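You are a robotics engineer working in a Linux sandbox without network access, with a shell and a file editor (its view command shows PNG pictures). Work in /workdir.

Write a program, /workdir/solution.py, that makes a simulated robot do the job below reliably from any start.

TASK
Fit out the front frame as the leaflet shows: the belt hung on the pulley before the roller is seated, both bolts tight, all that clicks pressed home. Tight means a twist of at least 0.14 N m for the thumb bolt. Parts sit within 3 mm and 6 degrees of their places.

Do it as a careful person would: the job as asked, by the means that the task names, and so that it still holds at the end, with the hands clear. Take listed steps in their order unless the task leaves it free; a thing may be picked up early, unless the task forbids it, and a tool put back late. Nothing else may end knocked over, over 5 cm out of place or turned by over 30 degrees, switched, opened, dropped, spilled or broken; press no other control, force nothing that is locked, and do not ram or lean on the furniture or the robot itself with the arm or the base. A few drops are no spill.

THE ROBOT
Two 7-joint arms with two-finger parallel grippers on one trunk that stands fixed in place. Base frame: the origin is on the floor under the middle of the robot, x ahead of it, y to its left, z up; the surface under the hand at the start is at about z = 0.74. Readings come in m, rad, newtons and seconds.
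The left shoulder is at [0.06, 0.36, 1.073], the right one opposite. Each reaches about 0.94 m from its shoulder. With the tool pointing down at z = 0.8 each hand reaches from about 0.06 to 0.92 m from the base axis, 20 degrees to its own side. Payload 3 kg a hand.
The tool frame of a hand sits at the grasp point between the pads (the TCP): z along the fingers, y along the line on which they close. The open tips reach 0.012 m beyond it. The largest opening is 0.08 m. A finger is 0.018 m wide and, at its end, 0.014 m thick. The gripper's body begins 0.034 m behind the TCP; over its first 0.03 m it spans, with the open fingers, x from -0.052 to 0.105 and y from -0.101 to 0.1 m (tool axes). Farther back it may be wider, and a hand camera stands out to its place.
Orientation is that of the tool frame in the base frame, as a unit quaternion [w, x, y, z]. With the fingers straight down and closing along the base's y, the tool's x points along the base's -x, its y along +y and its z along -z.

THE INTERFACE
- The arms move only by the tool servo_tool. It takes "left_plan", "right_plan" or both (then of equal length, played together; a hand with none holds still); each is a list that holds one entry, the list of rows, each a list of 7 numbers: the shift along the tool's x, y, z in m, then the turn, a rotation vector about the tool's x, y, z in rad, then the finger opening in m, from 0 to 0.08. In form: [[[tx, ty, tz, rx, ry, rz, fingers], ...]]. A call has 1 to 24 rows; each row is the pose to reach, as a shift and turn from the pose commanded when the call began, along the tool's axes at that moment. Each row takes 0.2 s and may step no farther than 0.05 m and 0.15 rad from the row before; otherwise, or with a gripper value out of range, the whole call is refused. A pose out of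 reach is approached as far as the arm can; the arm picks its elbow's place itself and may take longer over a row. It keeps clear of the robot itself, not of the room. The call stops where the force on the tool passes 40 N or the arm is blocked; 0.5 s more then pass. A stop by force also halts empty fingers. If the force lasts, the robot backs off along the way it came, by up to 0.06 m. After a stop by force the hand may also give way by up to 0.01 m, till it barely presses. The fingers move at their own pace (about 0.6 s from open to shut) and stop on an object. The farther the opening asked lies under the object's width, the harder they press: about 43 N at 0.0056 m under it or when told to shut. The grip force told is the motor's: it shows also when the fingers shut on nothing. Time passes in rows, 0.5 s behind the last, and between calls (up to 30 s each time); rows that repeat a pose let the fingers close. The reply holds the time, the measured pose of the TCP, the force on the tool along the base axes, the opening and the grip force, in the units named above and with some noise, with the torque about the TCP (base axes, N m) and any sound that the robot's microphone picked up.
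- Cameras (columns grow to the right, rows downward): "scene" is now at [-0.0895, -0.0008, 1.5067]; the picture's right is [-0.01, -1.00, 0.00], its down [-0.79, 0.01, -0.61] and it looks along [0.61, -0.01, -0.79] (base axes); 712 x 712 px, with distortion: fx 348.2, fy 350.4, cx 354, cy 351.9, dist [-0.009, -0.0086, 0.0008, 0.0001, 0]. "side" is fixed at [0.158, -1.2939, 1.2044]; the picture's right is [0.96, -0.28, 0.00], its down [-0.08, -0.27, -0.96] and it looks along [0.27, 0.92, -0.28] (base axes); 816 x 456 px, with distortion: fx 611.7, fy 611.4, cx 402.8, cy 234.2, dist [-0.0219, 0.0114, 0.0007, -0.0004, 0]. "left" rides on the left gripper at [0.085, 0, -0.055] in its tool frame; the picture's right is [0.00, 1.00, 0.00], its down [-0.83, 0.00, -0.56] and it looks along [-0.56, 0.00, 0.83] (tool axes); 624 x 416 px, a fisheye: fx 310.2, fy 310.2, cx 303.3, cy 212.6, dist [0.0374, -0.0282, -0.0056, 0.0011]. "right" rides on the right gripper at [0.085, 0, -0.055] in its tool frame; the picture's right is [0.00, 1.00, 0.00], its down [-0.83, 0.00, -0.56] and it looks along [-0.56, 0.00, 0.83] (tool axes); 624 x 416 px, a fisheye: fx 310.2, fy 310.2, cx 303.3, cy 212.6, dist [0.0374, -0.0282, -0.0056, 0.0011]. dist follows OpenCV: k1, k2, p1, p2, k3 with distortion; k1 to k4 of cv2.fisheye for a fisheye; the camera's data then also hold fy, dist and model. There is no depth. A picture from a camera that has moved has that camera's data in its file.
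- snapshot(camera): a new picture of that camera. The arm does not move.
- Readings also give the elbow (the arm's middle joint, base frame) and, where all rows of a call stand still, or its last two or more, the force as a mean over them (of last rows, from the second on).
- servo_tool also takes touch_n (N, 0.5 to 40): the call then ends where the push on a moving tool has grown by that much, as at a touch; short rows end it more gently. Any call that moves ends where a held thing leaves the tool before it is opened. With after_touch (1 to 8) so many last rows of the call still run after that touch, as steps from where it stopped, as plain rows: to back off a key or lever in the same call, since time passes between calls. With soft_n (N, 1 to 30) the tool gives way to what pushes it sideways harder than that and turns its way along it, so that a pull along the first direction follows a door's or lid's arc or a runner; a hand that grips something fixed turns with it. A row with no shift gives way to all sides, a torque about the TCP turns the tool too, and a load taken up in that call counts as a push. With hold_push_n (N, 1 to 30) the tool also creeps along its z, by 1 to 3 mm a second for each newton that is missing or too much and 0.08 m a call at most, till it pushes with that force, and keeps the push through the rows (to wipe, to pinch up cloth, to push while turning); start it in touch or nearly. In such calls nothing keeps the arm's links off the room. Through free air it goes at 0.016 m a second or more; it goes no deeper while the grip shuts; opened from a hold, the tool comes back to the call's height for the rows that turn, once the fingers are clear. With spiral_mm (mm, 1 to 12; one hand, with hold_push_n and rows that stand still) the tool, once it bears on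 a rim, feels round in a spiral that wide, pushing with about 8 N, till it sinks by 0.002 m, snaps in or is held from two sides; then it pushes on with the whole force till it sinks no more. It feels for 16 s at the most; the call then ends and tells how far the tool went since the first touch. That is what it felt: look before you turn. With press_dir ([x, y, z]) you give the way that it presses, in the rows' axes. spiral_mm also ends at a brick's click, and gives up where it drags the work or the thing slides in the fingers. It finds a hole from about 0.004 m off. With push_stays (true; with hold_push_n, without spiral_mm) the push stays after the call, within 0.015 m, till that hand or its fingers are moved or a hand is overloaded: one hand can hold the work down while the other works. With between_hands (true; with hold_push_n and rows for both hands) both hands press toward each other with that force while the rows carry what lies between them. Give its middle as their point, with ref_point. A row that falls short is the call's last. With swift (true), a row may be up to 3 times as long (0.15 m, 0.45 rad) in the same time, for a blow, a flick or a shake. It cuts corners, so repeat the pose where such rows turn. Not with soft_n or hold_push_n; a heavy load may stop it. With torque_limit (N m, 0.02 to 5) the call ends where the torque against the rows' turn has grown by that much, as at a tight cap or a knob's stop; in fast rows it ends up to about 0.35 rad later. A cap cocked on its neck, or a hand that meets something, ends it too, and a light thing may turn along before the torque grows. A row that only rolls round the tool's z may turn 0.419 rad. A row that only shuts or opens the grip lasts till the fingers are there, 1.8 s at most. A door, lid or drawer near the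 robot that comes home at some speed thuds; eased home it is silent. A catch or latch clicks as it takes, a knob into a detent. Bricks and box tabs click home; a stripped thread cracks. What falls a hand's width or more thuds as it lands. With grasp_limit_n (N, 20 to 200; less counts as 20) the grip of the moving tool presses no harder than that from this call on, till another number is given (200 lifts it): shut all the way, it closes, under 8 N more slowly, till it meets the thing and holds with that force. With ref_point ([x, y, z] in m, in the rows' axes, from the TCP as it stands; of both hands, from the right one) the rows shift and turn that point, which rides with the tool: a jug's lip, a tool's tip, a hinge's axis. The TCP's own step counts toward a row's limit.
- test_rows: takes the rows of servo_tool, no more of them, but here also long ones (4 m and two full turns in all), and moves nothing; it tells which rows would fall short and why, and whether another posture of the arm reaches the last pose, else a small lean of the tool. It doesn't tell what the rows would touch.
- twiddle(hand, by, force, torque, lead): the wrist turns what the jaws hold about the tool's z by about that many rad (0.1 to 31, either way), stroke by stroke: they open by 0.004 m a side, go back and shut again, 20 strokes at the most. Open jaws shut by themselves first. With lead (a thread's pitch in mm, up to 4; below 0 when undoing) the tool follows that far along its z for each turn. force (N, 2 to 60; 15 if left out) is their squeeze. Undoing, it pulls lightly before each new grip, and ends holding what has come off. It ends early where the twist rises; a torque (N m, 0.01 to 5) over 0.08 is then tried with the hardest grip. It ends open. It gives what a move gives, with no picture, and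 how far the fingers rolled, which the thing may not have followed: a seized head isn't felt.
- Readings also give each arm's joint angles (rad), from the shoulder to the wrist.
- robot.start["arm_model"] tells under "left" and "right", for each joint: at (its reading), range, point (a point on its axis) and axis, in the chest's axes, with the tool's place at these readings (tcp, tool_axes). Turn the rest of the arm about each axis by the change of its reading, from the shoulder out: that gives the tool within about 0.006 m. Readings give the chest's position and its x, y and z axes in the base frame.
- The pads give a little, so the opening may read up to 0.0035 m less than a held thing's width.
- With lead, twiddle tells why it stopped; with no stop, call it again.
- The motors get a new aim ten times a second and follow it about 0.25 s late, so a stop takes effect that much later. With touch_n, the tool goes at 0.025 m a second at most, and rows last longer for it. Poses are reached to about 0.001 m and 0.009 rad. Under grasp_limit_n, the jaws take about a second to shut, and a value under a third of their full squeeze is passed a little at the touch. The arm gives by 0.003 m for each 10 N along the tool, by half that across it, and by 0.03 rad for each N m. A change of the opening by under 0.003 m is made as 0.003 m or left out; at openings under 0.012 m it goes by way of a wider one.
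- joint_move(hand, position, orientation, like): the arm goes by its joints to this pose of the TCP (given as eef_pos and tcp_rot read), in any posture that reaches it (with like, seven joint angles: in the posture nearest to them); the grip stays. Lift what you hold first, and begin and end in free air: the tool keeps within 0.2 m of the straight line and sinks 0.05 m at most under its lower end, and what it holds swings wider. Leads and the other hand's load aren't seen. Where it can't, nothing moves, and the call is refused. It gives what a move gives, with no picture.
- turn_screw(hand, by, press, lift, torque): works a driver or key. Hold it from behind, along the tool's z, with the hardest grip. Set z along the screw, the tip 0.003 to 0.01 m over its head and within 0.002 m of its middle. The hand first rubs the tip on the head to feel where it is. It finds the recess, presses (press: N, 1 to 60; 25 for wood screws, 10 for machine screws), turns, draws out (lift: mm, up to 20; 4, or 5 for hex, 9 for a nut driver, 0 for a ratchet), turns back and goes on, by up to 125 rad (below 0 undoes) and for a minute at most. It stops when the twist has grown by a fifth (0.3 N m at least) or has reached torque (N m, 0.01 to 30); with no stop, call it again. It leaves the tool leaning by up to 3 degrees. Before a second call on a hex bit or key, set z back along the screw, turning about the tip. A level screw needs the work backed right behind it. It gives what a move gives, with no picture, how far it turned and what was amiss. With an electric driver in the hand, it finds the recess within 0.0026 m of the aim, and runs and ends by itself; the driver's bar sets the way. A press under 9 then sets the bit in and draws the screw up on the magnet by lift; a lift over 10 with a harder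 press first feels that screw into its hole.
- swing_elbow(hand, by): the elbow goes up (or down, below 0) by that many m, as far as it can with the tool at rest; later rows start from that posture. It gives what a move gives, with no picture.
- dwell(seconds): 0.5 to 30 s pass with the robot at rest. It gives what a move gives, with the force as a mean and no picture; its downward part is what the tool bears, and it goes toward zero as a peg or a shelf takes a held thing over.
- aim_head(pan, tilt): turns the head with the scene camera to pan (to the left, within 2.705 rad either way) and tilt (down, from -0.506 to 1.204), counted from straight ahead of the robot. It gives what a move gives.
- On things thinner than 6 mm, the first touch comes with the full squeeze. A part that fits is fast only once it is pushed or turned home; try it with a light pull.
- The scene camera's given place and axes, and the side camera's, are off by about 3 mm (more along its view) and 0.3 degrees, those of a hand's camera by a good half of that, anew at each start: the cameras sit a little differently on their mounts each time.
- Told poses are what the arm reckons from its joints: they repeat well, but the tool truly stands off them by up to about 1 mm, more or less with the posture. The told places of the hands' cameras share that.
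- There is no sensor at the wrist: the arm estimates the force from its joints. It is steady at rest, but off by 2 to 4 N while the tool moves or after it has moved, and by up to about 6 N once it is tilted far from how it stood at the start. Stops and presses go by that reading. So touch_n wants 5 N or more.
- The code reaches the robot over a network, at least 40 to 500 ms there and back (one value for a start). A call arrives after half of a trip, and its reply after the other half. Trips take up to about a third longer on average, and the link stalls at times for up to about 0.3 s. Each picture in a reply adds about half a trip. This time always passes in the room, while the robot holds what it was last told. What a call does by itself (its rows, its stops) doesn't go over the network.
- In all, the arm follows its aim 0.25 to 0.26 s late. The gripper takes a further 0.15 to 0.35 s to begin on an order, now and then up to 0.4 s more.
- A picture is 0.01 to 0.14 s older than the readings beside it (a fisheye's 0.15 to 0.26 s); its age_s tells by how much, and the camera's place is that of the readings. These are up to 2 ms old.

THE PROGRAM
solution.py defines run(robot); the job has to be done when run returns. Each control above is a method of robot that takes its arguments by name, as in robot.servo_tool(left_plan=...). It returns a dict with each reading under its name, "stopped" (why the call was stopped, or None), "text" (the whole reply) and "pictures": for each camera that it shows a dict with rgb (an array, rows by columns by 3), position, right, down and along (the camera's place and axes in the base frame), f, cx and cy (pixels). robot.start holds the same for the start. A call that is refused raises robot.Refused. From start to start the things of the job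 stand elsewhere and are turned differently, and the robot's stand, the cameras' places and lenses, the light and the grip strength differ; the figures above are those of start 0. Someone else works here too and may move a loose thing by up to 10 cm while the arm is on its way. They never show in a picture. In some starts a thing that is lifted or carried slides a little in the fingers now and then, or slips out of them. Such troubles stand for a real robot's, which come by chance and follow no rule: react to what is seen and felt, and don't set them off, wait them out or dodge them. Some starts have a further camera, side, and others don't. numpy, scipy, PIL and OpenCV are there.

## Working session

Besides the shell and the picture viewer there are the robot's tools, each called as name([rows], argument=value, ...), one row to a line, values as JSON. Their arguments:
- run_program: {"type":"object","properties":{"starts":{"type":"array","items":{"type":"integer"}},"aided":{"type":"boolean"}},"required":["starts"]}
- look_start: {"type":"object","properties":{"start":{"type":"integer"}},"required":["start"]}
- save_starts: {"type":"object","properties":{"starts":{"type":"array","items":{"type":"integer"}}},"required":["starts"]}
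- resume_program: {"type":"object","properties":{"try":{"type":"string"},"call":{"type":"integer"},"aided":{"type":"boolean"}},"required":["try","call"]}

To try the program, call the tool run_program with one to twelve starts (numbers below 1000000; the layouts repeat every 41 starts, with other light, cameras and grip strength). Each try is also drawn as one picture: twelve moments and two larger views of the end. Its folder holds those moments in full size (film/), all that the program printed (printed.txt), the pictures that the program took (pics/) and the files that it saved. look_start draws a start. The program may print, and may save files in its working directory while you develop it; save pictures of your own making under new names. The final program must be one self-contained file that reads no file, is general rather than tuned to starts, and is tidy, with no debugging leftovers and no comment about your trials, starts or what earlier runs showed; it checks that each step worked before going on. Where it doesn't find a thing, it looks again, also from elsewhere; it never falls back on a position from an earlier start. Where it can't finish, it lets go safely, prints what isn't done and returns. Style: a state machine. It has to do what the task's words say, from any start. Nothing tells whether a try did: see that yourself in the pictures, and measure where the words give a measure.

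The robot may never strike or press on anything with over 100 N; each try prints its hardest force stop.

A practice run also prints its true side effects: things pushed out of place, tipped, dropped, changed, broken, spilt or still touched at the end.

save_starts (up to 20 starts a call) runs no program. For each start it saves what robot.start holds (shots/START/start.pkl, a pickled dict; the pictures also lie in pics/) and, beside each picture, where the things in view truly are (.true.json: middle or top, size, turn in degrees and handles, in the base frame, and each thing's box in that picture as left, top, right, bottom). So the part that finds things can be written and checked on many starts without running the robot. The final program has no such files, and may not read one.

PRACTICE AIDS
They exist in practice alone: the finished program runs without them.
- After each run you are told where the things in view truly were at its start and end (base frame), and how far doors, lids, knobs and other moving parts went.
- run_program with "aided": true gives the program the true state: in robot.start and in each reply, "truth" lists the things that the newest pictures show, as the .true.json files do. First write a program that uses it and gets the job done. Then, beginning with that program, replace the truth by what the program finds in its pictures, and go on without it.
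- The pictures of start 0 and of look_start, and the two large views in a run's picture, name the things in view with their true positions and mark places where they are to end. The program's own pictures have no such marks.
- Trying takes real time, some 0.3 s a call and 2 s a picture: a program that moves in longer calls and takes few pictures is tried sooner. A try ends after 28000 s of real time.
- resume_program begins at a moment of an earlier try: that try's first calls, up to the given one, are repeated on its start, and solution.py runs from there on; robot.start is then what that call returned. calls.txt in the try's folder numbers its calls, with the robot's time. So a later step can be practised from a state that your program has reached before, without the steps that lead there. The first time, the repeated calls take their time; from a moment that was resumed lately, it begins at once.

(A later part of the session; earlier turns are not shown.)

```bash
cd /workdir/dev; cat src/00*.py src/10_geometry.py src/20_models.py
```

```text
import itertools
from collections import Counter
from dataclasses import dataclass
from enum import Enum, auto
from functools import cache, cached_property
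from operator import attrgetter, itemgetter

import cv2
import numpy as np
from scipy.spatial.transform import Rotation

MM = 0.001
DEG = np.pi / 180
X, Y, Z = np.eye(3)
ORIGIN = np.eye(4)


# ------------------------------------------------------------------ poses

def pose(shift=(0, 0, 0), turn=(0, 0, 0)):
    """A 4 x 4 pose from a shift and a rotation vector."""
    T = np.eye(4)
    T[:3, :3] = cv2.Rodrigues(np.array(turn, float))[0]
    T[:3, 3] = shift
    return T


def at_mm(x, y, z=0):
    return pose(np.array([x, y, z]) * MM)


def inverse(T):
    out = np.eye(4)
    out[:3, :3] = T[:3, :3].T
    out[:3, 3] = -T[:3, 3] @ T[:3, :3]
    return out


def apply(T, points):
    return np.asarray(points) @ T[:3, :3].T + T[:3, 3]


def apply_each(poses, points):
    poses = np.asarray(poses)
    return points @ poses[:, :3, :3].transpose(0, 2, 1) + poses[:, None, :3, 3]


def shifted(T, shift):
    """T moved along the outer axes."""
    out = T.copy()
    out[:3, 3] += shift
    return out


def turned(T, turn, about):
    """T turned round a point, both given in the outer axes."""
    return pose(about, turn) @ shifted(T, -np.asarray(about))


def rotvec(T):
    return Rotation.from_matrix(T[:3, :3]).as_rotvec()


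def angle_between(A, B):
    return np.arccos(np.clip(((A[:3, :3] * B[:3, :3]).sum() - 1) / 2, -1, 1))


def distance_between(A, B):
    return np.linalg.norm(A[:3, 3] - B[:3, 3])


def tilt_of(T):
    return np.arccos(np.clip(T[2, 2], -1, 1))


def blend(A, B, share):
    """The pose that share of the straight way from A to B."""
    step = inverse(A) @ B
    return A @ pose(step[:3, 3] * share, rotvec(step) * share)


def unit(v):
    return v / (np.linalg.norm(v, axis=-1, keepdims=True) + 1e-12)


def swing(start, end):
    """The shortest turn that takes one direction into another."""
    axis = np.cross(start, end)
    return unit(axis) * np.arctan2(np.linalg.norm(axis), start @ end)


def adjoint(T):
    """Maps a small shift and turn given in the axes of T to the outer axes."""
    R = T[:3, :3]
    return np.block([[R, np.cross(T[:3, 3], R.T).T], [np.zeros((3, 3)), R]])


def ticks(reach, step):
    """Evenly spaced values from -reach to reach, zero among them."""
    count = round(reach / step)
    return np.arange(-count, count + 1) * step


def grid(*axes):
    return np.stack(np.meshgrid(*axes, indexing="ij"), -1).reshape(-1, len(axes))


# ------------------------------------------------------------------ solids

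class Solid:
    """A box, or a cylinder round one of the axes, given by its extents in mm.

    One without thickness is a mark on a face. The edges of one that is not sharp are not looked for."""

    def __init__(self, x, y, z, axis=None, bore=0, sharp=True, painted=True):
        extents = np.sort(np.array([x, y, z], float)) * MM
        self.centre, self.half = extents.mean(1), (extents[:, 1] - extents[:, 0]) / 2
        self.axis, self.across = axis, [k for k in range(3) if k != axis]
        self.radius, self.bore = self.half[self.across[0]], bore / 2 * MM
        self.sharp, self.painted, self.flat = sharp, painted, self.half.min() == 0
        self.corners = self.centre + self.half * grid(*[(-1, 1)] * 3)

    def distance(self, points):
        """Signed distance of points from the surface."""
        q = np.abs(points - self.centre).T
        if self.axis is None:
            d = q - self.half[:, None]
        else:
            off_axis = np.hypot(*q[self.across])
            radial = np.maximum(off_axis - self.radius, (self.bore or -1) - off_axis)
            d = np.array([radial, q[self.axis] - self.half[self.axis]])
        return np.sqrt((np.maximum(d, 0) ** 2).sum(0)) + np.minimum(d.max(0), 0)

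    def hit(self, eye, rays, grow):
        """How far each ray runs before it enters the solid, infinite where it misses."""
        start, half = eye - self.centre, np.maximum(self.half + grow, 0)
        near, far = 0, np.inf
        for k in range(3) if self.axis is None else [self.axis]:
            middle, spread = -start[k] / rays[:, k], half[k] / np.abs(rays[:, k])
            near, far = np.maximum(near, middle - spread), np.minimum(far, middle + spread)
        if self.axis is not None:
            flat_rays, flat_start = rays[:, self.across], start[self.across]
            length = (flat_rays ** 2).sum(1)
            middle = -(flat_rays @ flat_start) / length
            outer, inner = [np.sqrt(np.maximum(middle ** 2 - (flat_start @ flat_start - r * r) / length, 0))
                            for r in (self.radius + grow, self.bore and self.bore - grow)]
            near, far = np.maximum(near, middle - outer), np.minimum(far, middle + outer)
            near = np.where(np.abs(near - middle) < inner, middle + inner, near)
        return np.where(near < far, near, np.inf)

    def line(self, middle, k, spacing):
        """Points on a line through the whole length of the solid along axis k."""
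        count = round(2 * self.half[k] / spacing)
        return middle + np.outer((np.arange(count) * 2 + 1 - count) / max(count, 1) * self.half[k], np.eye(3)[k])

    def edges(self, spacing):
        """Rows of point, tangent and two outward directions along the edges."""
        axes, rows = np.eye(3), []
        ends = [(-axes[k], axes[k]) if self.half[k] else (axes[k],) for k in range(3)]
        if self.axis is None:
            for k in range(3):
                for a, b in itertools.product(ends[k - 1], ends[k - 2]):
                    rows.append((self.line(self.centre + (a + b) * self.half, k, spacing), axes[k], a, b))
        else:
            a, b = axes[self.across]
            for radius, end in itertools.product({self.radius, self.bore or self.radius}, ends[self.axis]):
                turn = np.linspace(0, 2 * np.pi, max(6, round(2 * np.pi * radius / spacing)), False)[:, None]
                spoke, tangent = np.cos(turn) * a + np.sin(turn) * b, np.cos(turn) * b - np.sin(turn) * a
                rows.append((self.centre + end * self.half + radius * spoke, tangent, spoke, end))
        return np.concatenate([np.stack(np.broadcast_arrays(*row), 1) for row in rows])

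    def flanks(self, eye, spacing):
        """Points and tangents of the two straight outlines that a cylinder shows to the eye."""
        u, v = (eye - self.centre)[self.across]
        a, b = np.eye(3)[self.across]
        turns = np.arctan2(v, u) + np.array([-1, 1]) * np.arccos(self.radius / max(np.hypot(u, v), self.radius))
        points = np.concatenate([self.line(self.centre + self.radius * (np.cos(t) * a + np.sin(t) * b),
                                           self.axis, spacing) for t in turns])
        return points, np.tile(np.eye(3)[self.axis], (len(points), 1))

    def skin(self, spacing):
        """Points spread over the whole surface."""
        points = grid(*[np.linspace(-1, 1, max(2, int(np.ceil(2 * h / spacing)) + 1)) for h in self.half])
        points = points[np.abs(points).max(1) == 1]
        if self.axis is not None:
            reach = np.abs(points[:, self.across]).max(1)
            points[:, self.across] = unit(points[:, self.across]) * reach[:, None]
            points = points[reach * self.radius >= self.bore]
        return self.centre + points * self.half


def span(middle, size):
    return middle - size / 2, middle + size / 2


def block(size_x, size_y, z, at=(0, 0), **more):
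    return Solid(span(at[0], size_x), span(at[1], size_y), z, **more)


def post(diameter, z, at=(0, 0), **more):
    """An upright cylinder."""
    return Solid(span(at[0], diameter), span(at[1], diameter), z, axis=2, **more)


def drum(diameter, y, height=0, **more):
    """A cylinder that lies along y."""
    return Solid(span(0, diameter), y, span(height, diameter), axis=1, **more)


def spot(diameter, x, height):
    """A round mark on a face that looks along x."""
    return Solid((x, x), span(0, diameter), span(height, diameter), axis=0)


class Shape:
    """Solids that together make one thing."""

    def __init__(self, *solids):
        self.solids = solids
        self.massive = [s for s in solids if not s.flat]
        corners = np.concatenate([s.corners for s in solids])
        self.low, self.high = corners.min(0), corners.max(0)
        self.centre, self.radius = (self.low + self.high) / 2, np.linalg.norm(self.high - self.low) / 2

    def distance(self, points):
        return np.min([s.distance(points) for s in self.massive], 0)

    def hit(self, eye, rays, grow=0.0):
        rays = np.where(np.abs(rays) < 1e-9, 1e-9, rays)
        return np.min([s.hit(eye, rays, grow) for s in self.massive], 0)

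    @cached_property
    def painted(self):
        return Shape(*[s for s in self.massive if s.painted])

    @cached_property
    def skin(self):
        return np.concatenate([s.skin(max(3 * MM, self.radius / 22)) for s in self.massive])

    @cache
    def creases(self, spacing):
        """Points and tangents of the marks, and of the edges that no other solid covers or continues."""
        found = []
        for solid in (s for s in self.solids if s.sharp):
            points, tangents, a, b = solid.edges(spacing).transpose(1, 0, 2)
            filled = sum(self.distance(points + 0.2 * MM * (i * a + j * b)) < 0 for i in (-1, 1) for j in (-1, 1))
            keep = (filled % 2 == 1) | solid.flat
            found.append((points[keep], tangents[keep]))
        return found

    def outline(self, eye, spacing):
        """Points and tangents of all lines that the shape shows to the eye."""
        flanks = [s.flanks(eye, spacing) for s in self.massive if s.sharp and s.axis is not None]
        points, tangents = map(np.concatenate, zip(*self.creases(spacing), *flanks))
        reach = np.linalg.norm(points - eye, axis=1)
        seen = self.hit(eye, unit(points - eye), -0.1 * MM) > reach - 0.1 * MM
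        return points[seen], tangents[seen]


class Body:
    """A shape that stands at a pose."""

    def __init__(self, shape, place):
        self.shape, self.pose, self.back = shape, place, inverse(place)
        self.centre = apply(place, shape.centre)

    @cached_property
    def top(self):
        return apply(self.pose, self.shape.skin)[:, 2].max()

    @cached_property
    def boxes(self):
        """Lowest and highest corner of each solid, in the outer axes."""
        corners = np.array([apply(self.pose, s.corners) for s in self.shape.massive])
        return corners.min(1), corners.max(1)

    def hit(self, eye, rays, grow=0.0):
        lengths = np.full(len(rays), np.inf)
        towards = self.centre - eye
        near = towards @ towards - (rays @ towards) ** 2 < (self.shape.radius + 2 * grow) ** 2
        if near.any():
            lengths[near] = self.shape.hit(apply(self.back, eye), rays[near] @ self.pose[:3, :3], grow)
        return lengths


def hidden(eye, points, bodies, grow=1 * MM):
    """Which points the bodies hide from the eye."""
    rays, reach = unit(points - eye), np.linalg.norm(points - eye, axis=1)
    behind = np.zeros(len(points), bool)
    for body in bodies:
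        behind |= body.hit(eye, rays, grow) < reach - 3 * grow
    return behind


def gaps(points, bodies, most):
    """How far each point is from the nearest of the bodies, up to a most."""
    flat = points.reshape(-1, 3)
    order = np.argsort(flat[:, 1])
    xs, ys, zs = flat[order].T.copy()
    lowest, highest = flat.min(0) - most, flat.max(0) + most
    result = np.full(len(flat), most)
    for body in bodies:
        lows, highs = body.boxes
        for k in np.flatnonzero(((lows < highest) & (highs > lowest)).all(1)):
            low, high = lows[k] - most, highs[k] + most
            a, b = np.searchsorted(ys, (low[1], high[1]))
            near = order[a:b][(zs[a:b] < high[2]) & (xs[a:b] > low[0]) & (xs[a:b] < high[0])]
            if len(near):
                found = body.shape.massive[k].distance(apply(body.back, flat[near]))
                result[near] = np.minimum(result[near], found)
    return result.reshape(points.shape[:-1])


# ------------------------------------------------------------------ the work
# Sizes are in mm. The bench axes have their origin on the table under the middle of the frame,
# x along its arms toward the beam, y to the left and z up.

LEFT, RIGHT = 1, -1
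SIDES = (LEFT, RIGHT)
TABLE_HEIGHT = 0.74
TABLE = Shape(Solid((-275, 430), (-1000, 465), (-200, 0)))
TRAY = Solid((-3, 85), (-200, 200), (30, 34.3))


def frame_side(s):
    """One arm of the frame with its wheel bracket and the block that it stands on."""
    def y(a, b):
        return s * a, s * b

    solids = [Solid((-117.5, 85), y(200, 220), (30, 70)), Solid((-111, 109), y(195.7, 223.8), (0, 30)),
              Solid((7, 12), y(220, 260), (30.5, 50)), Solid((68, 73), y(220, 260), (30.5, 50)),
              post(6.3, (70, 79), (-102, s * 210)), post(7, (70, 79), (100, s * 198)),
              post(6.4, (70, 70), (-60, s * 210)), Solid((114.5, 117.5), y(110, 130), (0, 63)),
              Solid((117.5, 140), y(110, 130), (0, 5), sharp=False)]
    for cheek in y(226, 231), y(251, 256):
        solids += [Solid((12, 68), cheek, (30.5, 41)), Solid((12, 35.5), cheek, (41, 56)),
                   Solid((44.5, 68), cheek, (41, 56))]
    return solids + [block(4, 20, (70, 78), (x, s * 210), sharp=False) for x in (-69.5, -50.5)]


FRAME = Shape(
    TRAY, Solid((-3, -0.4), (-200, 200), (34.3, 38)), Solid((85, 114.5), (-9.4, 9.4), (30, 58.5)),
    *[Solid((85, 114.5), (s * 9.4, s * 220), (30, 70)) for s in SIDES], block(14.3, 75.3, (70, 70), (99.9, -90.2)),
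    post(3.8, (34.3, 46.5), (42, 83.5)), post(3.8, (34.3, 46.5), (42, 177.5)),
    post(5.8, (34.3, 46.5), (48, -40)), post(5.8, (34.3, 46.5), (48, -110)),
    post(32, (34.3, 45), (42, 30), bore=27), post(22.3, (70, 77), (99.7, 59.7), bore=18),
    block(19, 23.5, (34.3, 51), (15.7, -166.2)), block(13.9, 17.5, (51, 51), (15.7, -166.2)),
    block(25.5, 36, (70, 77), (100, 120), sharp=False), *frame_side(LEFT), *frame_side(RIGHT))

STANDS = Shape(
    Solid((-217, -157), (-105, 148), (0, 6)), *[block(52, 20, (6, 62), (-187, y)) for y in (-91, 134)],
    *[block(47, 43, (0, 4), (-60, s * 405)) for s in SIDES],
    *[block(8, 32, (4, 9), (x, s * 405)) for s in SIDES for x in (-78, -42)],
    *[block(32, 32, (0, 19.3), (25, s * 405)) for s in SIDES])

NEXT_JOB = Shape(Solid((-280, -40), (-900, -480), (0, 14)), Solid((-35, 100), (-900, -545), (0, 75)),
                 Solid((125, 350), (-900, -595), (0, 260)))

LEAFLET = Shape(Solid((0, 1), (-210, 210), (3, 303)), Solid((0, 0), (-200, 200), (11, 275)))
LEAFLET_STAND = Shape(Solid((-7, 150), (-218, 218), (-5, 310)))
LEAFLET_LEAN = pose(turn=30 * DEG * Y)


@dataclass(frozen=True)
class Paint:
    """A colour in shares of the table's, and how far shade may dim and light may raise it."""
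    colour: tuple
    darkest: float = 0.45
    brightest: float = 1.6
    on_top: bool = False    # it stands out only on the faces that look up


RIBBED, CREAM = Paint(None, on_top=True), Paint((1.5, 1.47, 1.44), 0.84, on_top=True)
NAVY, GREY, BLACK = Paint((0.55, 0.6, 0.69), 0.4, 1.2), Paint((0.6, 0.6, 0.63), 0.7, 1.25), Paint((0.3, 0.3, 0.31), 0.2, 1.4)
GREEN, BLUE, YELLOW = Paint((0.24, 0.51, 0.31)), Paint((0.19, 0.41, 0.85)), Paint((1.25, 1.04, 0.26))
ORANGE, SCARLET, CRIMSON = Paint((1.2, 0.62, 0.25)), Paint((1.13, 0.42, 0.3)), Paint((1.2, 0.4, 0.39), 0.3)


@dataclass(frozen=True)
class Grip:
    """Faces to take a part by: the turn of the closing line off the part's y (None: any), their distance
    apart, the band of heights that the pads may cover, and where along its y the part balances."""
    turn: float
    width: float
    band: tuple
    balance: float = 0


@dataclass(eq=False)
class Kind:
    """A sort of part, in its own axes: upright as it is fitted, the origin under its middle."""
    name: str
    shape: Shape
    paint: Paint
    ways_round: int         # how many turns about z look and fit alike; 0 for any
    grips: list
    rim: float              # how far above its seat it first meets the frame
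    soft: bool = False
    clicks: bool = False
    let_go: float = 0       # how far above its seat the fingers have to leave it
    stands: tuple = ()      # the holders on the bench that are made for it

    @cached_property
    def turns(self):
        """The turns about its z that leave the part as it was."""
        return [pose(turn=angle * Z) for angle in np.linspace(0, 2 * np.pi, self.ways_round or 24, False)]

    def spins(self, place):
        """Whether a turn about the vertical makes no difference to it at this pose."""
        return self.ways_round == 0 and abs(place[2, 2]) > 0.98


MODULE = Kind("power module", Shape(
    block(51, 110.5, (0, 2), painted=False), block(43.6, 76.3, (2, 20)),
    *[block(1.6, 76.3, (20, 30.4), (6 * k, 0)) for k in np.arange(-3.5, 4)],
    *[post(6.8, (2, 2), (0, s * 47)) for s in SIDES]), RIBBED, 2, [Grip(90, 44, (20, 30))], rim=13)
CAPACITOR = Kind("capacitor", Shape(post(24.7, (0, 36.2)), post(19, (36.2, 36.2))),
                 GREEN, 0, [Grip(None, 25, (14, 36))], rim=11)
SENSOR = Kind("sensor", Shape(block(11.7, 15.7, (0, 42)), *[spot(4, s * 5.85, 35) for s in SIDES]),
              ORANGE, 2, [Grip(0, 16, (21, 42)), Grip(90, 12, (21, 42))], rim=17, clicks=True)
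PAD = Kind("motor pad", Shape(post(32, (0, 2.5), bore=8), post(23.7, (2.5, 18), bore=8)),
           BLUE, 0, [Grip(None, 24, (4.5, 18))], rim=13, soft=True)
GROMMET = Kind("cord grommet", Shape(
    block(31.5, 17.5, (0, 22)), *[block(2.8, 27.5, (0, 22), (s * 17.15, 0)) for s in SIDES],
    *[spot(7, s * 18.55, 10) for s in SIDES]), CREAM, 2, [Grip(0, 18, (13.5, 22)), Grip(90, 37, (4, 22))], rim=12)
BREAKER = Kind("breaker", Shape(post(15.3, (0, 20)), post(9.5, (20, 24))),
               YELLOW, 0, [Grip(None, 16, (9, 20))], rim=7, clicks=True)
SWITCH = Kind("switch", Shape(block(17.5, 27.7, (0, 17)), block(14, 22, (17, 20))),
              CRIMSON, 2, [Grip(0, 28, (9, 17)), Grip(90, 18, (9, 17))], rim=7, clicks=True)
WHEEL = Kind("wheel", Shape(drum(49.4, span(0, 16.6), 25), drum(7.6, span(0, 29.5), 25, painted=False)),
             GREY, 2, [Grip(0, 18, (41, 50))], rim=15, let_go=10.5, stands=tuple(at_mm(-60, s * 405, 4.3) for s in SIDES))
HOOD = Kind("hood", Shape(block(62.6, 36, (0, 28))), BLACK, 2, [Grip(90, 63, (9, 28)), Grip(0, 36.5, (21.5, 28))], rim=20, clicks=True)
BELT = Kind("belt", Shape(post(99.7, (0, 9.4), bore=93)), BLACK, 0, [], rim=0)
ROLLER = Kind("roller", Shape(
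    drum(42, (-180, 180), painted=False), drum(32, (-183, 183), painted=False, sharp=False),
    *[drum(size, y, sharp=False) for size, y in ((72, (-155, -152)), (63, (-171, -155)), (72, (-174, -171)))],
    drum(12, (-199, 199), painted=False), *[block(14, 24, (-4, 4), (0, s * 211), painted=False) for s in SIDES],
    *[post(8, (4, 4), (0, s * 210)) for s in SIDES]),
    BLACK, 1, [Grip(90, 42, (-9, 9), -22)], rim=8, stands=(at_mm(-187, 0, 73),))
ROLLER_END = Kind("roller's end", Shape(block(14, 24, (-4, 4), (0, -211)), post(8, (4, 4), (0, -210))), None, 1, [], rim=0)
BOLT = Kind("thumb bolt", Shape(post(24, (28, 40)), post(12, (21.5, 28), painted=False), post(6, (0, 21.5), painted=False)),
            None, 0, [Grip(None, 24, (29, 40))], rim=21.5, stands=tuple(at_mm(25, s * 405, 2.7) for s in SIDES))
BUMPER = Kind("bumper", Shape(post(27.7, (0, 16)), post(23, (16, 19.5))), BLACK, 0, [Grip(None, 28, (2.5, 16))], rim=9, soft=True, clicks=True)
CUSHION = Kind("cushion", Shape(post(25.6, (0, 13.9))), SCARLET, 0, [Grip(None, 26, (2.5, 14))], rim=9, soft=True, clicks=True)

# The belt round the pulley's axis, in the roller's axes, and how far below that it hangs.
BELT_ON_PULLEY, BELT_SAG = at_mm(0, -163, 0) @ pose(turn=90 * DEG * X) @ at_mm(0, 0, -4.7), 14 * MM
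# Its way there: over the shaft, past the frame's arm, across the flange, and sideways into the groove.
BELT_WAY = np.array([(-10, -80, 3), (-10, -35, 3), (-2, -22, 3), (3, -22, 3), (6, -17, 2), (7, -4, 1), (10, -1, 0),
                     (13, 1, 0)]) * MM


def hanging_belt(roller):
    return shifted(roller @ BELT_ON_PULLEY, -BELT_SAG * Z)


# The leaflet's steps in their order, as the kind of part and its seat.
STEPS = [
    (MODULE, at_mm(42, 130.3, 34)), (CAPACITOR, at_mm(42, 30, 34)),
    (PAD, at_mm(48, -40, 34)), (PAD, at_mm(48, -110, 34)), (SENSOR, at_mm(15.8, -166.1, 34)),
    (BREAKER, at_mm(99.8, 59.8, 70)), (GROMMET, at_mm(99.8, 0, 58.5)), (SWITCH, at_mm(99.8, 119.8, 70)),
    *[(WHEEL, at_mm(40, s * 241, 20)) for s in SIDES],
    *[(HOOD, at_mm(40, -s * 241, 50)) for s in SIDES],
    (BELT, None), (ROLLER, at_mm(-60, 0, 74)),
    *[(BOLT, at_mm(-60, -s * 210, 56.6)) for s in SIDES],
    *[step for s in SIDES for step in ((BUMPER, at_mm(100, s * 198, 70)), (CUSHION, at_mm(-102, s * 210, 70)))]]


@cache
def gripper(opening_mm):
    """The fingers and the rest of the hand, in the tool's axes."""
    w = opening_mm / 2
    steps = [(9, 0, 14.5, (-6, 12)), (9.5, 7, 19, (-12, -6)), (10, 10, 25, (-20, -12)), (11, 10, 28, (-34, -20))]
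    fingers = [Solid((-x, x), (s * (w + inner), s * (w + outer)), z) for x, inner, outer, z in steps for s in SIDES]
    return Shape(*fingers), Shape(
        Solid((-21, 21), (-102, 102), (-100, -34)), Solid((-52, -21), (-17, 17), (-80, -44)),
        Solid((72, 110), (-14, 14), (-84, -46)), Solid((21, 80), (-8, 8), (-100, -68)), post(90, (-170, -100)))cat: 'src/00*.py': No such file or directory
```

```bash
cd /workdir/dev; cat src/30_vision.py src/35_find.py
```

```text
# ------------------------------------------------------------------ pictures

class View:
    """A picture with its lens, and the pose of its camera."""

    def __init__(self, picture):
        self.rgb = np.asarray(picture["rgb"], np.float32)
        self.fisheye = picture.get("model") == "fisheye"
        self.focal = np.array([picture["f"], picture.get("fy", picture["f"])])
        self.middle = np.array([picture["cx"], picture["cy"]])
        self.dist = np.array(picture.get("dist", np.zeros(5)), float)
        axes = np.array([picture["right"], picture["down"], picture["along"]]).T
        self.pose = self.told = pose(picture["position"], Rotation.from_matrix(axes).as_rotvec())
        self.usable = np.pad(np.ones(np.subtract(self.rgb.shape[:2], 10), np.float32), 5)
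        if self.fisheye:
            u, v = np.moveaxis((np.dstack(np.indices(self.usable.shape)[::-1]) - self.middle) / self.focal, 2, 0)
            self.usable[(np.hypot(u, v) > 1) | (v > 0.56 - 0.2 * u * u)] = 0     # the lens's rim and the hand's body
        self.shades = self.rgb / np.median(self.rgb, (0, 1))
        self.painted, self.frame_score = {}, 0

    @property
    def eye(self):
        return self.pose[:3, 3]

    def pixel_size(self, point):
        return np.linalg.norm(point - self.eye, axis=-1) / self.focal[0]

    def project(self, points):
        x, y, z = np.moveaxis(apply(inverse(self.pose), points), -1, 0)
        k = self.dist
        if self.fisheye:
            r = np.sqrt(x * x + y * y) + 1e-12
            angle = np.minimum(np.arctan2(r, z), 1.4)
            a = angle * angle
            scale = angle / r * (1 + a * (k[0] + a * (k[1] + a * (k[2] + a * k[3]))))
            u, v = x * scale, y * scale
        else:
            z = np.maximum(z, 0.5 * np.sqrt(x * x + y * y) + 1e-12)
            x, y = x / z, y / z
            a = x * x + y * y
            scale = 1 + a * (k[0] + a * (k[1] + a * k[4]))
            u = x * scale + 2 * k[2] * x * y + k[3] * (a + 2 * x * x)
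            v = y * scale + 2 * k[3] * x * y + k[2] * (a + 2 * y * y)
        return np.stack([u, v], -1) * self.focal + self.middle

    def across(self, points, tangents):
        """Where edge points fall in the picture, and the direction across the edge there."""
        pixels = self.project(points)
        return pixels, unit(self.project(points + 1e-4 * tangents) - pixels)[..., ::-1] * (1, -1)

    @staticmethod
    def sample(image, pixels):
        flat = pixels.reshape(-1, 2).astype(np.float32)
        rows = np.pad(flat, ((0, 256 - len(flat) % 256), (0, 0))).reshape(-1, 256, 2)
        values = cv2.remap(image, rows, None, cv2.INTER_LINEAR).reshape((-1,) + image.shape[2:])
        return values[:len(flat)].reshape(pixels.shape[:-1] + image.shape[2:])

    def shows(self, points, bodies):
        seen = self.sample(self.usable, self.project(points)) > 0.5
        seen[seen] = ~hidden(self.eye, points[seen], bodies)
        return seen

    def blind(self, solids, place):
        """Leave out what these solids cover."""
        for solid in solids:
            hull = cv2.convexHull(self.project(apply(place, solid.skin(10 * MM))).astype(np.int32))
            cv2.fillConvexPoly(self.usable, hull, 0)
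            cv2.polylines(self.usable, [hull], True, 0, 9)

    def balance(self, table_points):
        """Express colours in shares of the table's, whose brightness changes slowly across the picture."""
        smooth = cv2.GaussianBlur(self.rgb, (0, 0), 0.8)
        pixels = self.project(table_points).astype(int)
        colours = smooth[pixels[:, 1], pixels[:, 0]] if len(pixels) > 20 else smooth[self.usable > 0]
        shades = smooth / np.median(colours, 0)
        found = shades[pixels[:, 1], pixels[:, 0]]
        plain = (np.ptp(found, axis=1) < 0.12) & (np.abs(found.mean(1) - 1) < 0.4)
        sums = np.zeros((smooth.shape[0] // 4 + 1, smooth.shape[1] // 4 + 1, 2), np.float32)
        np.add.at(sums, tuple(pixels[plain].T[::-1] // 4), np.c_[found[plain].mean(1), np.ones(plain.sum())])
        sums = cv2.GaussianBlur(sums, (0, 0), 7) + 1e-3
        self.shades = shades / cv2.resize(sums[..., 0] / sums[..., 1], smooth.shape[1::-1])[..., None]

    def paint(self, paint):
        """How much each pixel looks like this paint, from 0 to 1."""
        if paint is RIBBED and paint not in self.painted:
            grey = np.log(self.shades.mean(2) + 0.1)
            ripple = np.minimum(np.abs(grey - cv2.GaussianBlur(grey, (0, 0), 2.5)) / 0.06, 1)
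            self.painted[paint] = cv2.morphologyEx(cv2.GaussianBlur(ripple, (0, 0), 2), cv2.MORPH_OPEN, np.ones((19, 19)))
        elif paint not in self.painted:
            colour = np.array(paint.colour, np.float32)
            light = np.clip(self.shades @ colour / (colour @ colour), paint.darkest, paint.brightest)
            miss = ((self.shades - light[..., None] * colour) ** 2) @ np.ones(3, np.float32)
            self.painted[paint] = np.exp(-0.5 * miss / (0.07 + 0.25 * colour.std() * light) ** 2)
        return self.painted[paint]

    @cached_property
    def grain(self):
        """At each pixel the doubled direction across the edge there, the longer the clearer the edge is."""
        smooth = cv2.GaussianBlur(np.sqrt(self.rgb + 20), (0, 0), 1.0)
        du, dv = cv2.Sobel(smooth, -1, 1, 0), cv2.Sobel(smooth, -1, 0, 1)
        uu, vv, uv = [a @ np.ones(3, np.float32) for a in (du * du, dv * dv, du * dv)]
        noise = 12 * np.percentile((uu + vv)[self.usable > 0], 25) + 0.3
        return (np.dstack([uu - vv, 2 * uv]) / (uu + vv + noise)[..., None]).astype(np.float32)

    def edge_offsets(self, pixels, normals, reach):
        """How far across each expected edge the picture shows one, and how clearly."""
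        steps = ticks(reach + 1.5, 0.5)
        spots = (pixels[:, None, None] + steps[:, None, None] * normals[:, None, None]
                 + ticks(2, 1)[:, None] * (normals[:, ::-1] * (1, -1))[:, None, None])
        profile = self.sample(self.rgb, spots).mean(2)
        slope = np.linalg.norm(profile[:, 4:] - profile[:, :-4], axis=2)
        before, here, after, steps = slope[:, :-2], slope[:, 1:-1], slope[:, 2:], steps[3:-3]
        peaks = np.sqrt(np.maximum(here - 4, 0)) * (here >= before) * (here > after)
        best = np.arange(len(pixels)), (peaks * np.exp(-0.5 * (steps / (0.6 * reach)) ** 2)).argmax(1)
        bend = np.minimum(before[best] - 2 * here[best] + after[best], -1e-6)
        offsets = steps[best[1]] + np.clip(0.25 * (before[best] - after[best]) / bend, -0.5, 0.5)
        return offsets, (peaks[best] > 2) * np.minimum(here[best] / 25, 1)


class Sight:
    """What a view should show of a body: its lines, its painted inside and a rim around it, in its own axes."""

    def __init__(self, view, body, others, paint=None):
        self.view, self.paint, shape = view, paint, body.shape
        pixel = view.pixel_size(body.centre)
        eye = apply(body.back, view.eye)
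        spacing = 2 ** round(np.log2(max(2.5 * pixel, shape.radius / 60) / MM)) * MM
        points, tangents = shape.outline(eye, spacing)
        plain = np.abs((unit(points - eye) * tangents).sum(1)) < 0.93
        seen = plain & view.shows(apply(body.pose, points), others)
        self.points, self.tangents = points[seen], tangents[seen]
        self.share = seen.sum() / max(plain.sum(), 1)
        self.weight = self.share ** 2 / pixel * MM if seen.sum() > 5 else 0
        self.inside = self.around = np.zeros((0, 3))
        if paint and self.weight:
            self.spread(body, others, eye, pixel)

    def spread(self, body, others, eye, pixel):
        painted = body.shape.painted
        steps = np.linspace(-1, 1, 44) * (painted.radius + 4 * pixel + 2 * MM)
        plane = apply(pose(painted.centre, swing(Z, unit(eye - painted.centre))), grid(steps, steps, 0))
        rays = unit(plane - eye)
        depth = painted.hit(eye, rays, -0.5 * MM)
        inside = (eye + rays * np.minimum(depth, 9)[:, None])[depth < 9]
        if self.paint.on_top:
            inside = inside[apply(body.pose, inside)[:, 2] > body.top - 2.5 * MM]
        for mark in (s for s in body.shape.solids if s.flat):
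            inside = inside[mark.distance(inside) > 1.5 * MM]
        near, far = (np.isfinite(body.shape.hit(eye, rays, k * (pixel + 0.5 * MM))) for k in (1, 2.5))
        kept = [p[self.view.shows(apply(body.pose, p), others)] for p in (inside, plane[far & ~near])]
        self.inside, self.around = (p[::len(p) // 70 + 1] for p in kept)

    def scores(self, poses):
        """How well the picture agrees with the body at each of some poses that are turned much alike:
        up to 1 for its lines and up to 1 more for its paint."""
        view, every = self.view, len(self.points) // 400 + 1
        points, middle = self.points[::every], poses[len(poses) // 2]
        u, v = view.across(apply(middle, points), self.tangents[::every] @ middle[:3, :3].T)[1].T
        grain = view.sample(view.grain, view.project(apply_each(poses, points)))
        total = (grain[..., 0] @ (u * u - v * v) + grain[..., 1] @ (2 * u * v)) / len(points)
        for spots, worth in (self.inside, 1), (self.around, -0.5):
            if len(spots):
                total += worth * view.sample(view.paint(self.paint), view.project(apply_each(poses, spots))).mean(1)
        return total if len(self.inside) else 2.5 * total


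def sights_of(body, views, others, paint=None):
    """The best few sights of a body."""
    def promise(view):
        return view.shows(points, []).mean() / view.pixel_size(body.centre)

    sights, points = [], apply(body.pose, body.shape.skin[::len(body.shape.skin) // 60 + 1])
    for view in sorted(views, key=promise, reverse=True):
        if sum(s.share for s in sights) < 2.5 and promise(view):
            sights.append(Sight(view, body, others, paint))
    return [s for s in sights if s.weight]


def agreement(sights, poses):
    if not sights:
        return np.zeros(len(poses))
    return np.average([s.scores(poses) for s in sights], 0, [s.weight for s in sights])


def best_shift(sights, place, shifts):
    """The shift of a body that the pictures agree with most: that pose and its score."""
    poses = np.tile(place, (len(shifts), 1, 1))
    poses[:, :3, 3] += shifts
    scores = agreement(sights, poses)
    return poses[scores.argmax()], scores.max()


def spread_of(shift_mm, turn_deg):
    """The covariance of a pose from the standard deviations of its shifts and turns."""
    return np.diag(np.r_[np.broadcast_to(shift_mm, 3) * MM, np.broadcast_to(turn_deg, 3) * DEG] ** 2)


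def fit(sights, place, expected, spread, axes, reaches=(4, 3, 2.5, 2, 2)):
    """Pull the lines of a body, beginning at a place, onto the edges in the pictures. How far it may be from
    its expected pose is given as a covariance in some axes. Returns its pose and the covariance that is left."""
    stiffness, own = np.linalg.inv(spread), inverse(axes) @ expected
    first = inverse(axes) @ place @ inverse(own)
    step = np.r_[first[:3, 3], rotvec(first)]
    for reach in reaches:
        normal, pull = stiffness.copy(), -stiffness @ step
        for sight in sights:
            view, points = sight.view, apply(place, sight.points)
            pixels, normals = view.across(points, sight.tangents @ place[:3, :3].T)
            offsets, weights = view.edge_offsets(pixels, normals, reach)
            weights = weights / (1 + (4 * offsets / reach) ** 2) / (1 + len(points) / 200)
            slopes = np.stack([((view.project(points + 1e-5 * axis) - pixels) * normals).sum(1) / 1e-5
                               for axis in axes[:3, :3].T], 1)
            slopes = np.c_[slopes, np.cross(apply(inverse(axes), points), slopes)]
            normal += slopes.T @ (slopes * weights[:, None])
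            pull += slopes.T @ (weights * offsets)
        step += np.linalg.solve(normal, pull)
        place = axes @ pose(step[:3], step[3:]) @ own
    return place, np.linalg.inv(normal)


class Camera:
    """Learns from the frame's edges in each picture where the bench stands and how the camera sits."""

    PLAY = spread_of(0.4, 0.08)     # what is left unexplained from one posture to the next
    BENCH_SPREAD = spread_of((7, 7, 1), (0.08, 0.08, 0.8))

    def __init__(self, bench, mount_spread):
        self.bench, self.mount = bench, np.eye(4)
        self.spread = np.block([[self.BENCH_SPREAD, np.zeros((6, 6))], [np.zeros((6, 6)), mount_spread]])

    def register(self, view, others):
        """Give the view its pose in the bench axes. Returns the pose of the robot's base in them."""
        view.pose = inverse(self.bench) @ view.told @ self.mount
        lever = adjoint(view.pose)
        effect = np.hstack([np.eye(6), -lever])
        before = effect @ self.spread @ effect.T + lever @ self.PLAY @ lever.T
        sights = sights_of(Body(FRAME, ORIGIN), [view], others)
        doubt = np.sqrt(before[0, 0] + before[1, 1])
        steps, results = ticks(2.5 * doubt, 0.25 * MM + doubt / 7), []
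        for height in ticks(1.2 * np.sqrt(before[2, 2]), 2.5 * MM):
            place = pose(height * Z)
            for _ in range(2):
                place, _ = best_shift(sights, place, grid(steps, steps, 0))
                place, after = fit(sights, place, ORIGIN, before, ORIGIN, (6, 4, 3, 2.5, 2, 2))
            results.append((agreement(sights, [place])[0], place, after))
        view.frame_score, place, after = max(results, key=lambda result: result[0])
        gain = self.spread @ effect.T @ np.linalg.inv(before)
        change = gain @ np.r_[place[:3, 3], rotvec(place)]
        self.spread -= gain @ (before - after) @ gain.T
        self.bench, self.mount = self.bench @ pose(change[:3], change[3:6]), self.mount @ pose(change[6:9], change[9:])
        view.pose = inverse(place) @ view.pose
        view.dbg = (doubt, place, view.frame_score, sum(len(s.points) for s in sights))  #DBG
        return view.pose @ inverse(view.told @ self.mount)


# ------------------------------------------------------------------ finding things

SIGHT_RANGE = 0.4       # from how far a hand's camera still tells the parts apart
CELL = 6 * MM
NO_MATCH, WEAK_MATCH, FAIR_MATCH, CLEAR_MATCH = 0.5, 0.8, 1.1, 1.3


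def floor_height(points):
    """The height of what a loose part would lie on: the frame's tray or the table."""
    return (np.abs(points - TRAY.centre)[..., :2] < TRAY.half[:2]).all(-1) * (TRAY.centre + TRAY.half)[2]


def floor_grid(cell):
    """Points on the floor of the work area, in rows along x and columns along y."""
    xs, ys = np.arange(-0.27 + cell / 2, 0.36, cell), np.arange(-0.468 + cell / 2, 0.468, cell)
    points = grid(xs, ys, 0).reshape(len(xs), len(ys), 3)
    return points + floor_height(points)[..., None] * Z


FLOOR = floor_grid(CELL)


def find_frame(view):
    """The pose of the bench axes in the base axes, roughly: a dark U with a light table in and around it."""
    dark = np.concatenate([grid(ticks(30, 15) + 35, ticks(180, 30), 35), grid(100, ticks(210, 30), 70),
                           grid(ticks(100, 20), (-210, 210), 65)]) * MM
    light = np.concatenate([grid((-70, -40, -10), ticks(170, 34), 0), grid(ticks(120, 30) + 40, (-275, 275), 0),
                            grid(150, ticks(200, 40), 60)]) * MM
    navy = cv2.GaussianBlur(view.paint(NAVY), (0, 0), 2)
    poses = [pose((x, y, TABLE_HEIGHT), yaw * Z)
             for x, y, yaw in grid(0.62 + ticks(0.27, 0.015), ticks(0.3, 0.015), ticks(20, 5) * DEG)]
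    contrast = [view.sample(navy, view.project(apply_each(poses, points))).mean(1) for points in (dark, light)]
    return nudge(FRAME, poses[np.argmax(contrast[0] - contrast[1])], [view], [], 36 * MM, 7 * DEG)


def find_leaflet(view):
    """The pose of the leaflet, roughly: a sheet that leans back, with print inside a blank margin."""
    ink = np.minimum(cv2.morphologyEx(view.rgb.mean(2), cv2.MORPH_BLACKHAT, np.ones((7, 7))) / 30, 1)
    ink = cv2.GaussianBlur(ink, (0, 0), 2.5)
    inside = grid(0, ticks(190, 38), 170 + ticks(100, 25)) * MM
    outside = np.concatenate([grid(0, (-235, 235), 170 + ticks(100, 20)), grid(0, ticks(200, 25), 325)]) * MM
    poses = [pose((x, y, 0), yaw * Z) @ LEAFLET_LEAN
             for x, y, yaw in grid(0.2 + ticks(0.1, 0.0125), ticks(0.25, 0.0125), ticks(25, 5) * DEG)]
    contrast = [view.sample(ink, view.project(apply_each(poses, points))).mean(1) for points in (inside, outside)]
    return poses[np.argmax(contrast[0] - contrast[1])]


def nudge(shape, place, views, others, reach, turn):
    """The pose near this one, by a level shift and a turn about the vertical, that suits the views best."""
    sights, steps = sights_of(Body(shape, place), views, others), ticks(reach, 3 * MM)
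    return max((best_shift(sights, turned(place, yaw * Z, place[:3, 3]), grid(steps, steps, 0))
                for yaw in ticks(turn, 1 * DEG)), key=itemgetter(1))[0]


def likely_places(kind, lying, views, others):
    """Points of the floor where the views show a patch of a kind's paint in about its size, the likeliest first."""
    painted = Body(kind.shape.painted, lying)
    floor, lift, sums = floor_grid(CELL / 2), painted.top * (1 if kind.paint.on_top else 0.5) * Z, 0
    for view in views:
        seen = view.shows(FLOOR + lift, others) / (view.pixel_size(FLOOR) / MM) ** 2
        seen = cv2.resize(seen, floor.shape[1::-1])
        sums += np.dstack([seen * view.sample(view.paint(kind.paint), view.project(floor + lift)), seen])
    steps = ticks(painted.shape.radius + 15 * MM, CELL / 2)
    cells = grid(steps, steps, 0)
    ring = np.round(np.linalg.norm(cells, axis=1) / (1.5 * MM)).astype(int)

    def mean_over(area):
        kernel = (np.bincount(ring, area) / np.maximum(np.bincount(ring), 1))[ring] / area.sum()
        total = cv2.filter2D(sums, -1, kernel.reshape(len(steps), -1), borderType=cv2.BORDER_CONSTANT)
        return total[..., 0] / (total[..., 1] + 0.05)

    inner, near, far = (np.isfinite(painted.hit(9 * Z, unit(cells - 9 * Z), grow * MM)) for grow in (0.5, 5, 14))
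    response = mean_over(inner) - mean_over(far & ~near)
    peaks = (response == cv2.dilate(response, np.ones((7, 7)))) & (response > 0.12)
    places = floor[peaks][np.argsort(-response[peaks])]
    likely_places.dbg = np.sort(response[peaks])[::-1]  #DBG
    return [p for p in places[:12] if gaps((p + painted.centre)[None], others, 5 * MM)[0] > 3 * MM]


@dataclass
class Match:
    """A pose for a part, how well the views agree with it, and how much of the part the best one shows."""
    pose: np.ndarray
    score: float
    share: float

    @property
    def absent(self):
        return self.share > 0.3 and self.score < NO_MATCH + 0.1


def judged(sights, place):
    return Match(place, agreement(sights, [place])[0], max((s.share for s in sights), default=0))


def settle(kind, guess, views, others, reach, yaws=(0,)):
    """Match a resting part near a guess: shifted by up to reach, and turned by about one of the yaws."""
    def sights_at(T):
        return sights_of(Body(kind.shape, T), views, others, kind.paint)

    def spun(T, angles):
        return [turned(T, yaw * Z, apply(T, kind.shape.centre)) for yaw in ((0,) if kind.spins(T) else angles)]

    steps = ticks(reach, 1.5 * MM)
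    place, _ = max((best_shift(sights_at(T), T, grid(steps, steps, 0)) for T in spun(guess, yaws)), key=itemgetter(1))
    sights, steps = sights_at(place), ticks(min(reach, kind.shape.radius / 8), 1 * MM)
    fine = ticks(min(9 * DEG, 10 * MM / kind.shape.radius), 1.7 * MM / kind.shape.radius)
    place, _ = max((best_shift(sights, T, grid(steps, steps, 0)) for T in spun(place, fine)), key=itemgetter(1))
    sights, spread = sights_at(place), spread_of((2, 2, 0.2), (0.1, 0.1, 0.01 if kind.spins(place) else 4))
    return judged(sights, fit(sights, place, place, spread, pose(apply(place, kind.shape.centre)))[0])


def locate(kind, guess, views, others, reach):
    """Match a part close to a guess. The roller, which its cradle and its seat keep in line, is told by its end."""
    if kind is not ROLLER:
        return settle(kind, guess, views, others, reach)
    match = settle(ROLLER_END, guess, views, [*others, Body(ROLLER.shape.painted, guess)], 2 * reach)
    shift = apply(match.pose - guess, ROLLER_END.shape.centre)
    return Match(shifted(guess, shift * Y), match.score, match.share)


def candidates(kind, views, others):
    """Matches of a kind of part wherever it may be, the likelier places first."""
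    if kind.paint and not kind.stands:
        for place in likely_places(kind, ORIGIN, views, others)[:5]:
            match = settle(kind, pose(place), views, others, 5 * MM + kind.shape.radius / 6, np.arange(0, 180, 15) * DEG)
            if TABLE.distance(match.pose[None, :3, 3] * (1, 1, 0) - 20 * MM * Z)[0] < -6 * MM:
                yield match


def locate_held(kind, expected, tool, view, others):
    """Match a part between the fingers, where it may have slid or tipped since it was taken."""
    def tipped_by(angle):
        def sights_at(T):
            return sights_of(Body(kind.shape, T), [view], others, paint)

        start = turned(expected, angle * tool[:3, 1], pads[:3, 3])
        place, _ = best_shift(sights_at(start), start, shifts)
        for _ in range(2):
            place, _ = fit(sights_at(place), place, start, spread_of((2.5, 0.7, 3), (0.4, 1.5, 0.7)), pads)
        return judged(sights_at(place), place)

    pads, paint = tool @ pose(3 * MM * Z), None if kind.paint in (CREAM, RIBBED) else kind.paint
    shifts = grid(ticks(7 * MM, 1 * MM), ticks(0.7 * MM, 0.7 * MM), ticks(11 * MM, 1 * MM)) @ tool[:3, :3].T
    straight, tipped = tipped_by(0), max(map(tipped_by, ticks(25, 5) * DEG), key=attrgetter("score"))
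    note("held", *[x for m in (straight, tipped) for x in (m.score, m.share, p6(inverse(pads) @ m.pose @ inverse(expected) @ pads))])  #DBG
    return tipped if tipped.score > straight.score + 0.3 else straight
```

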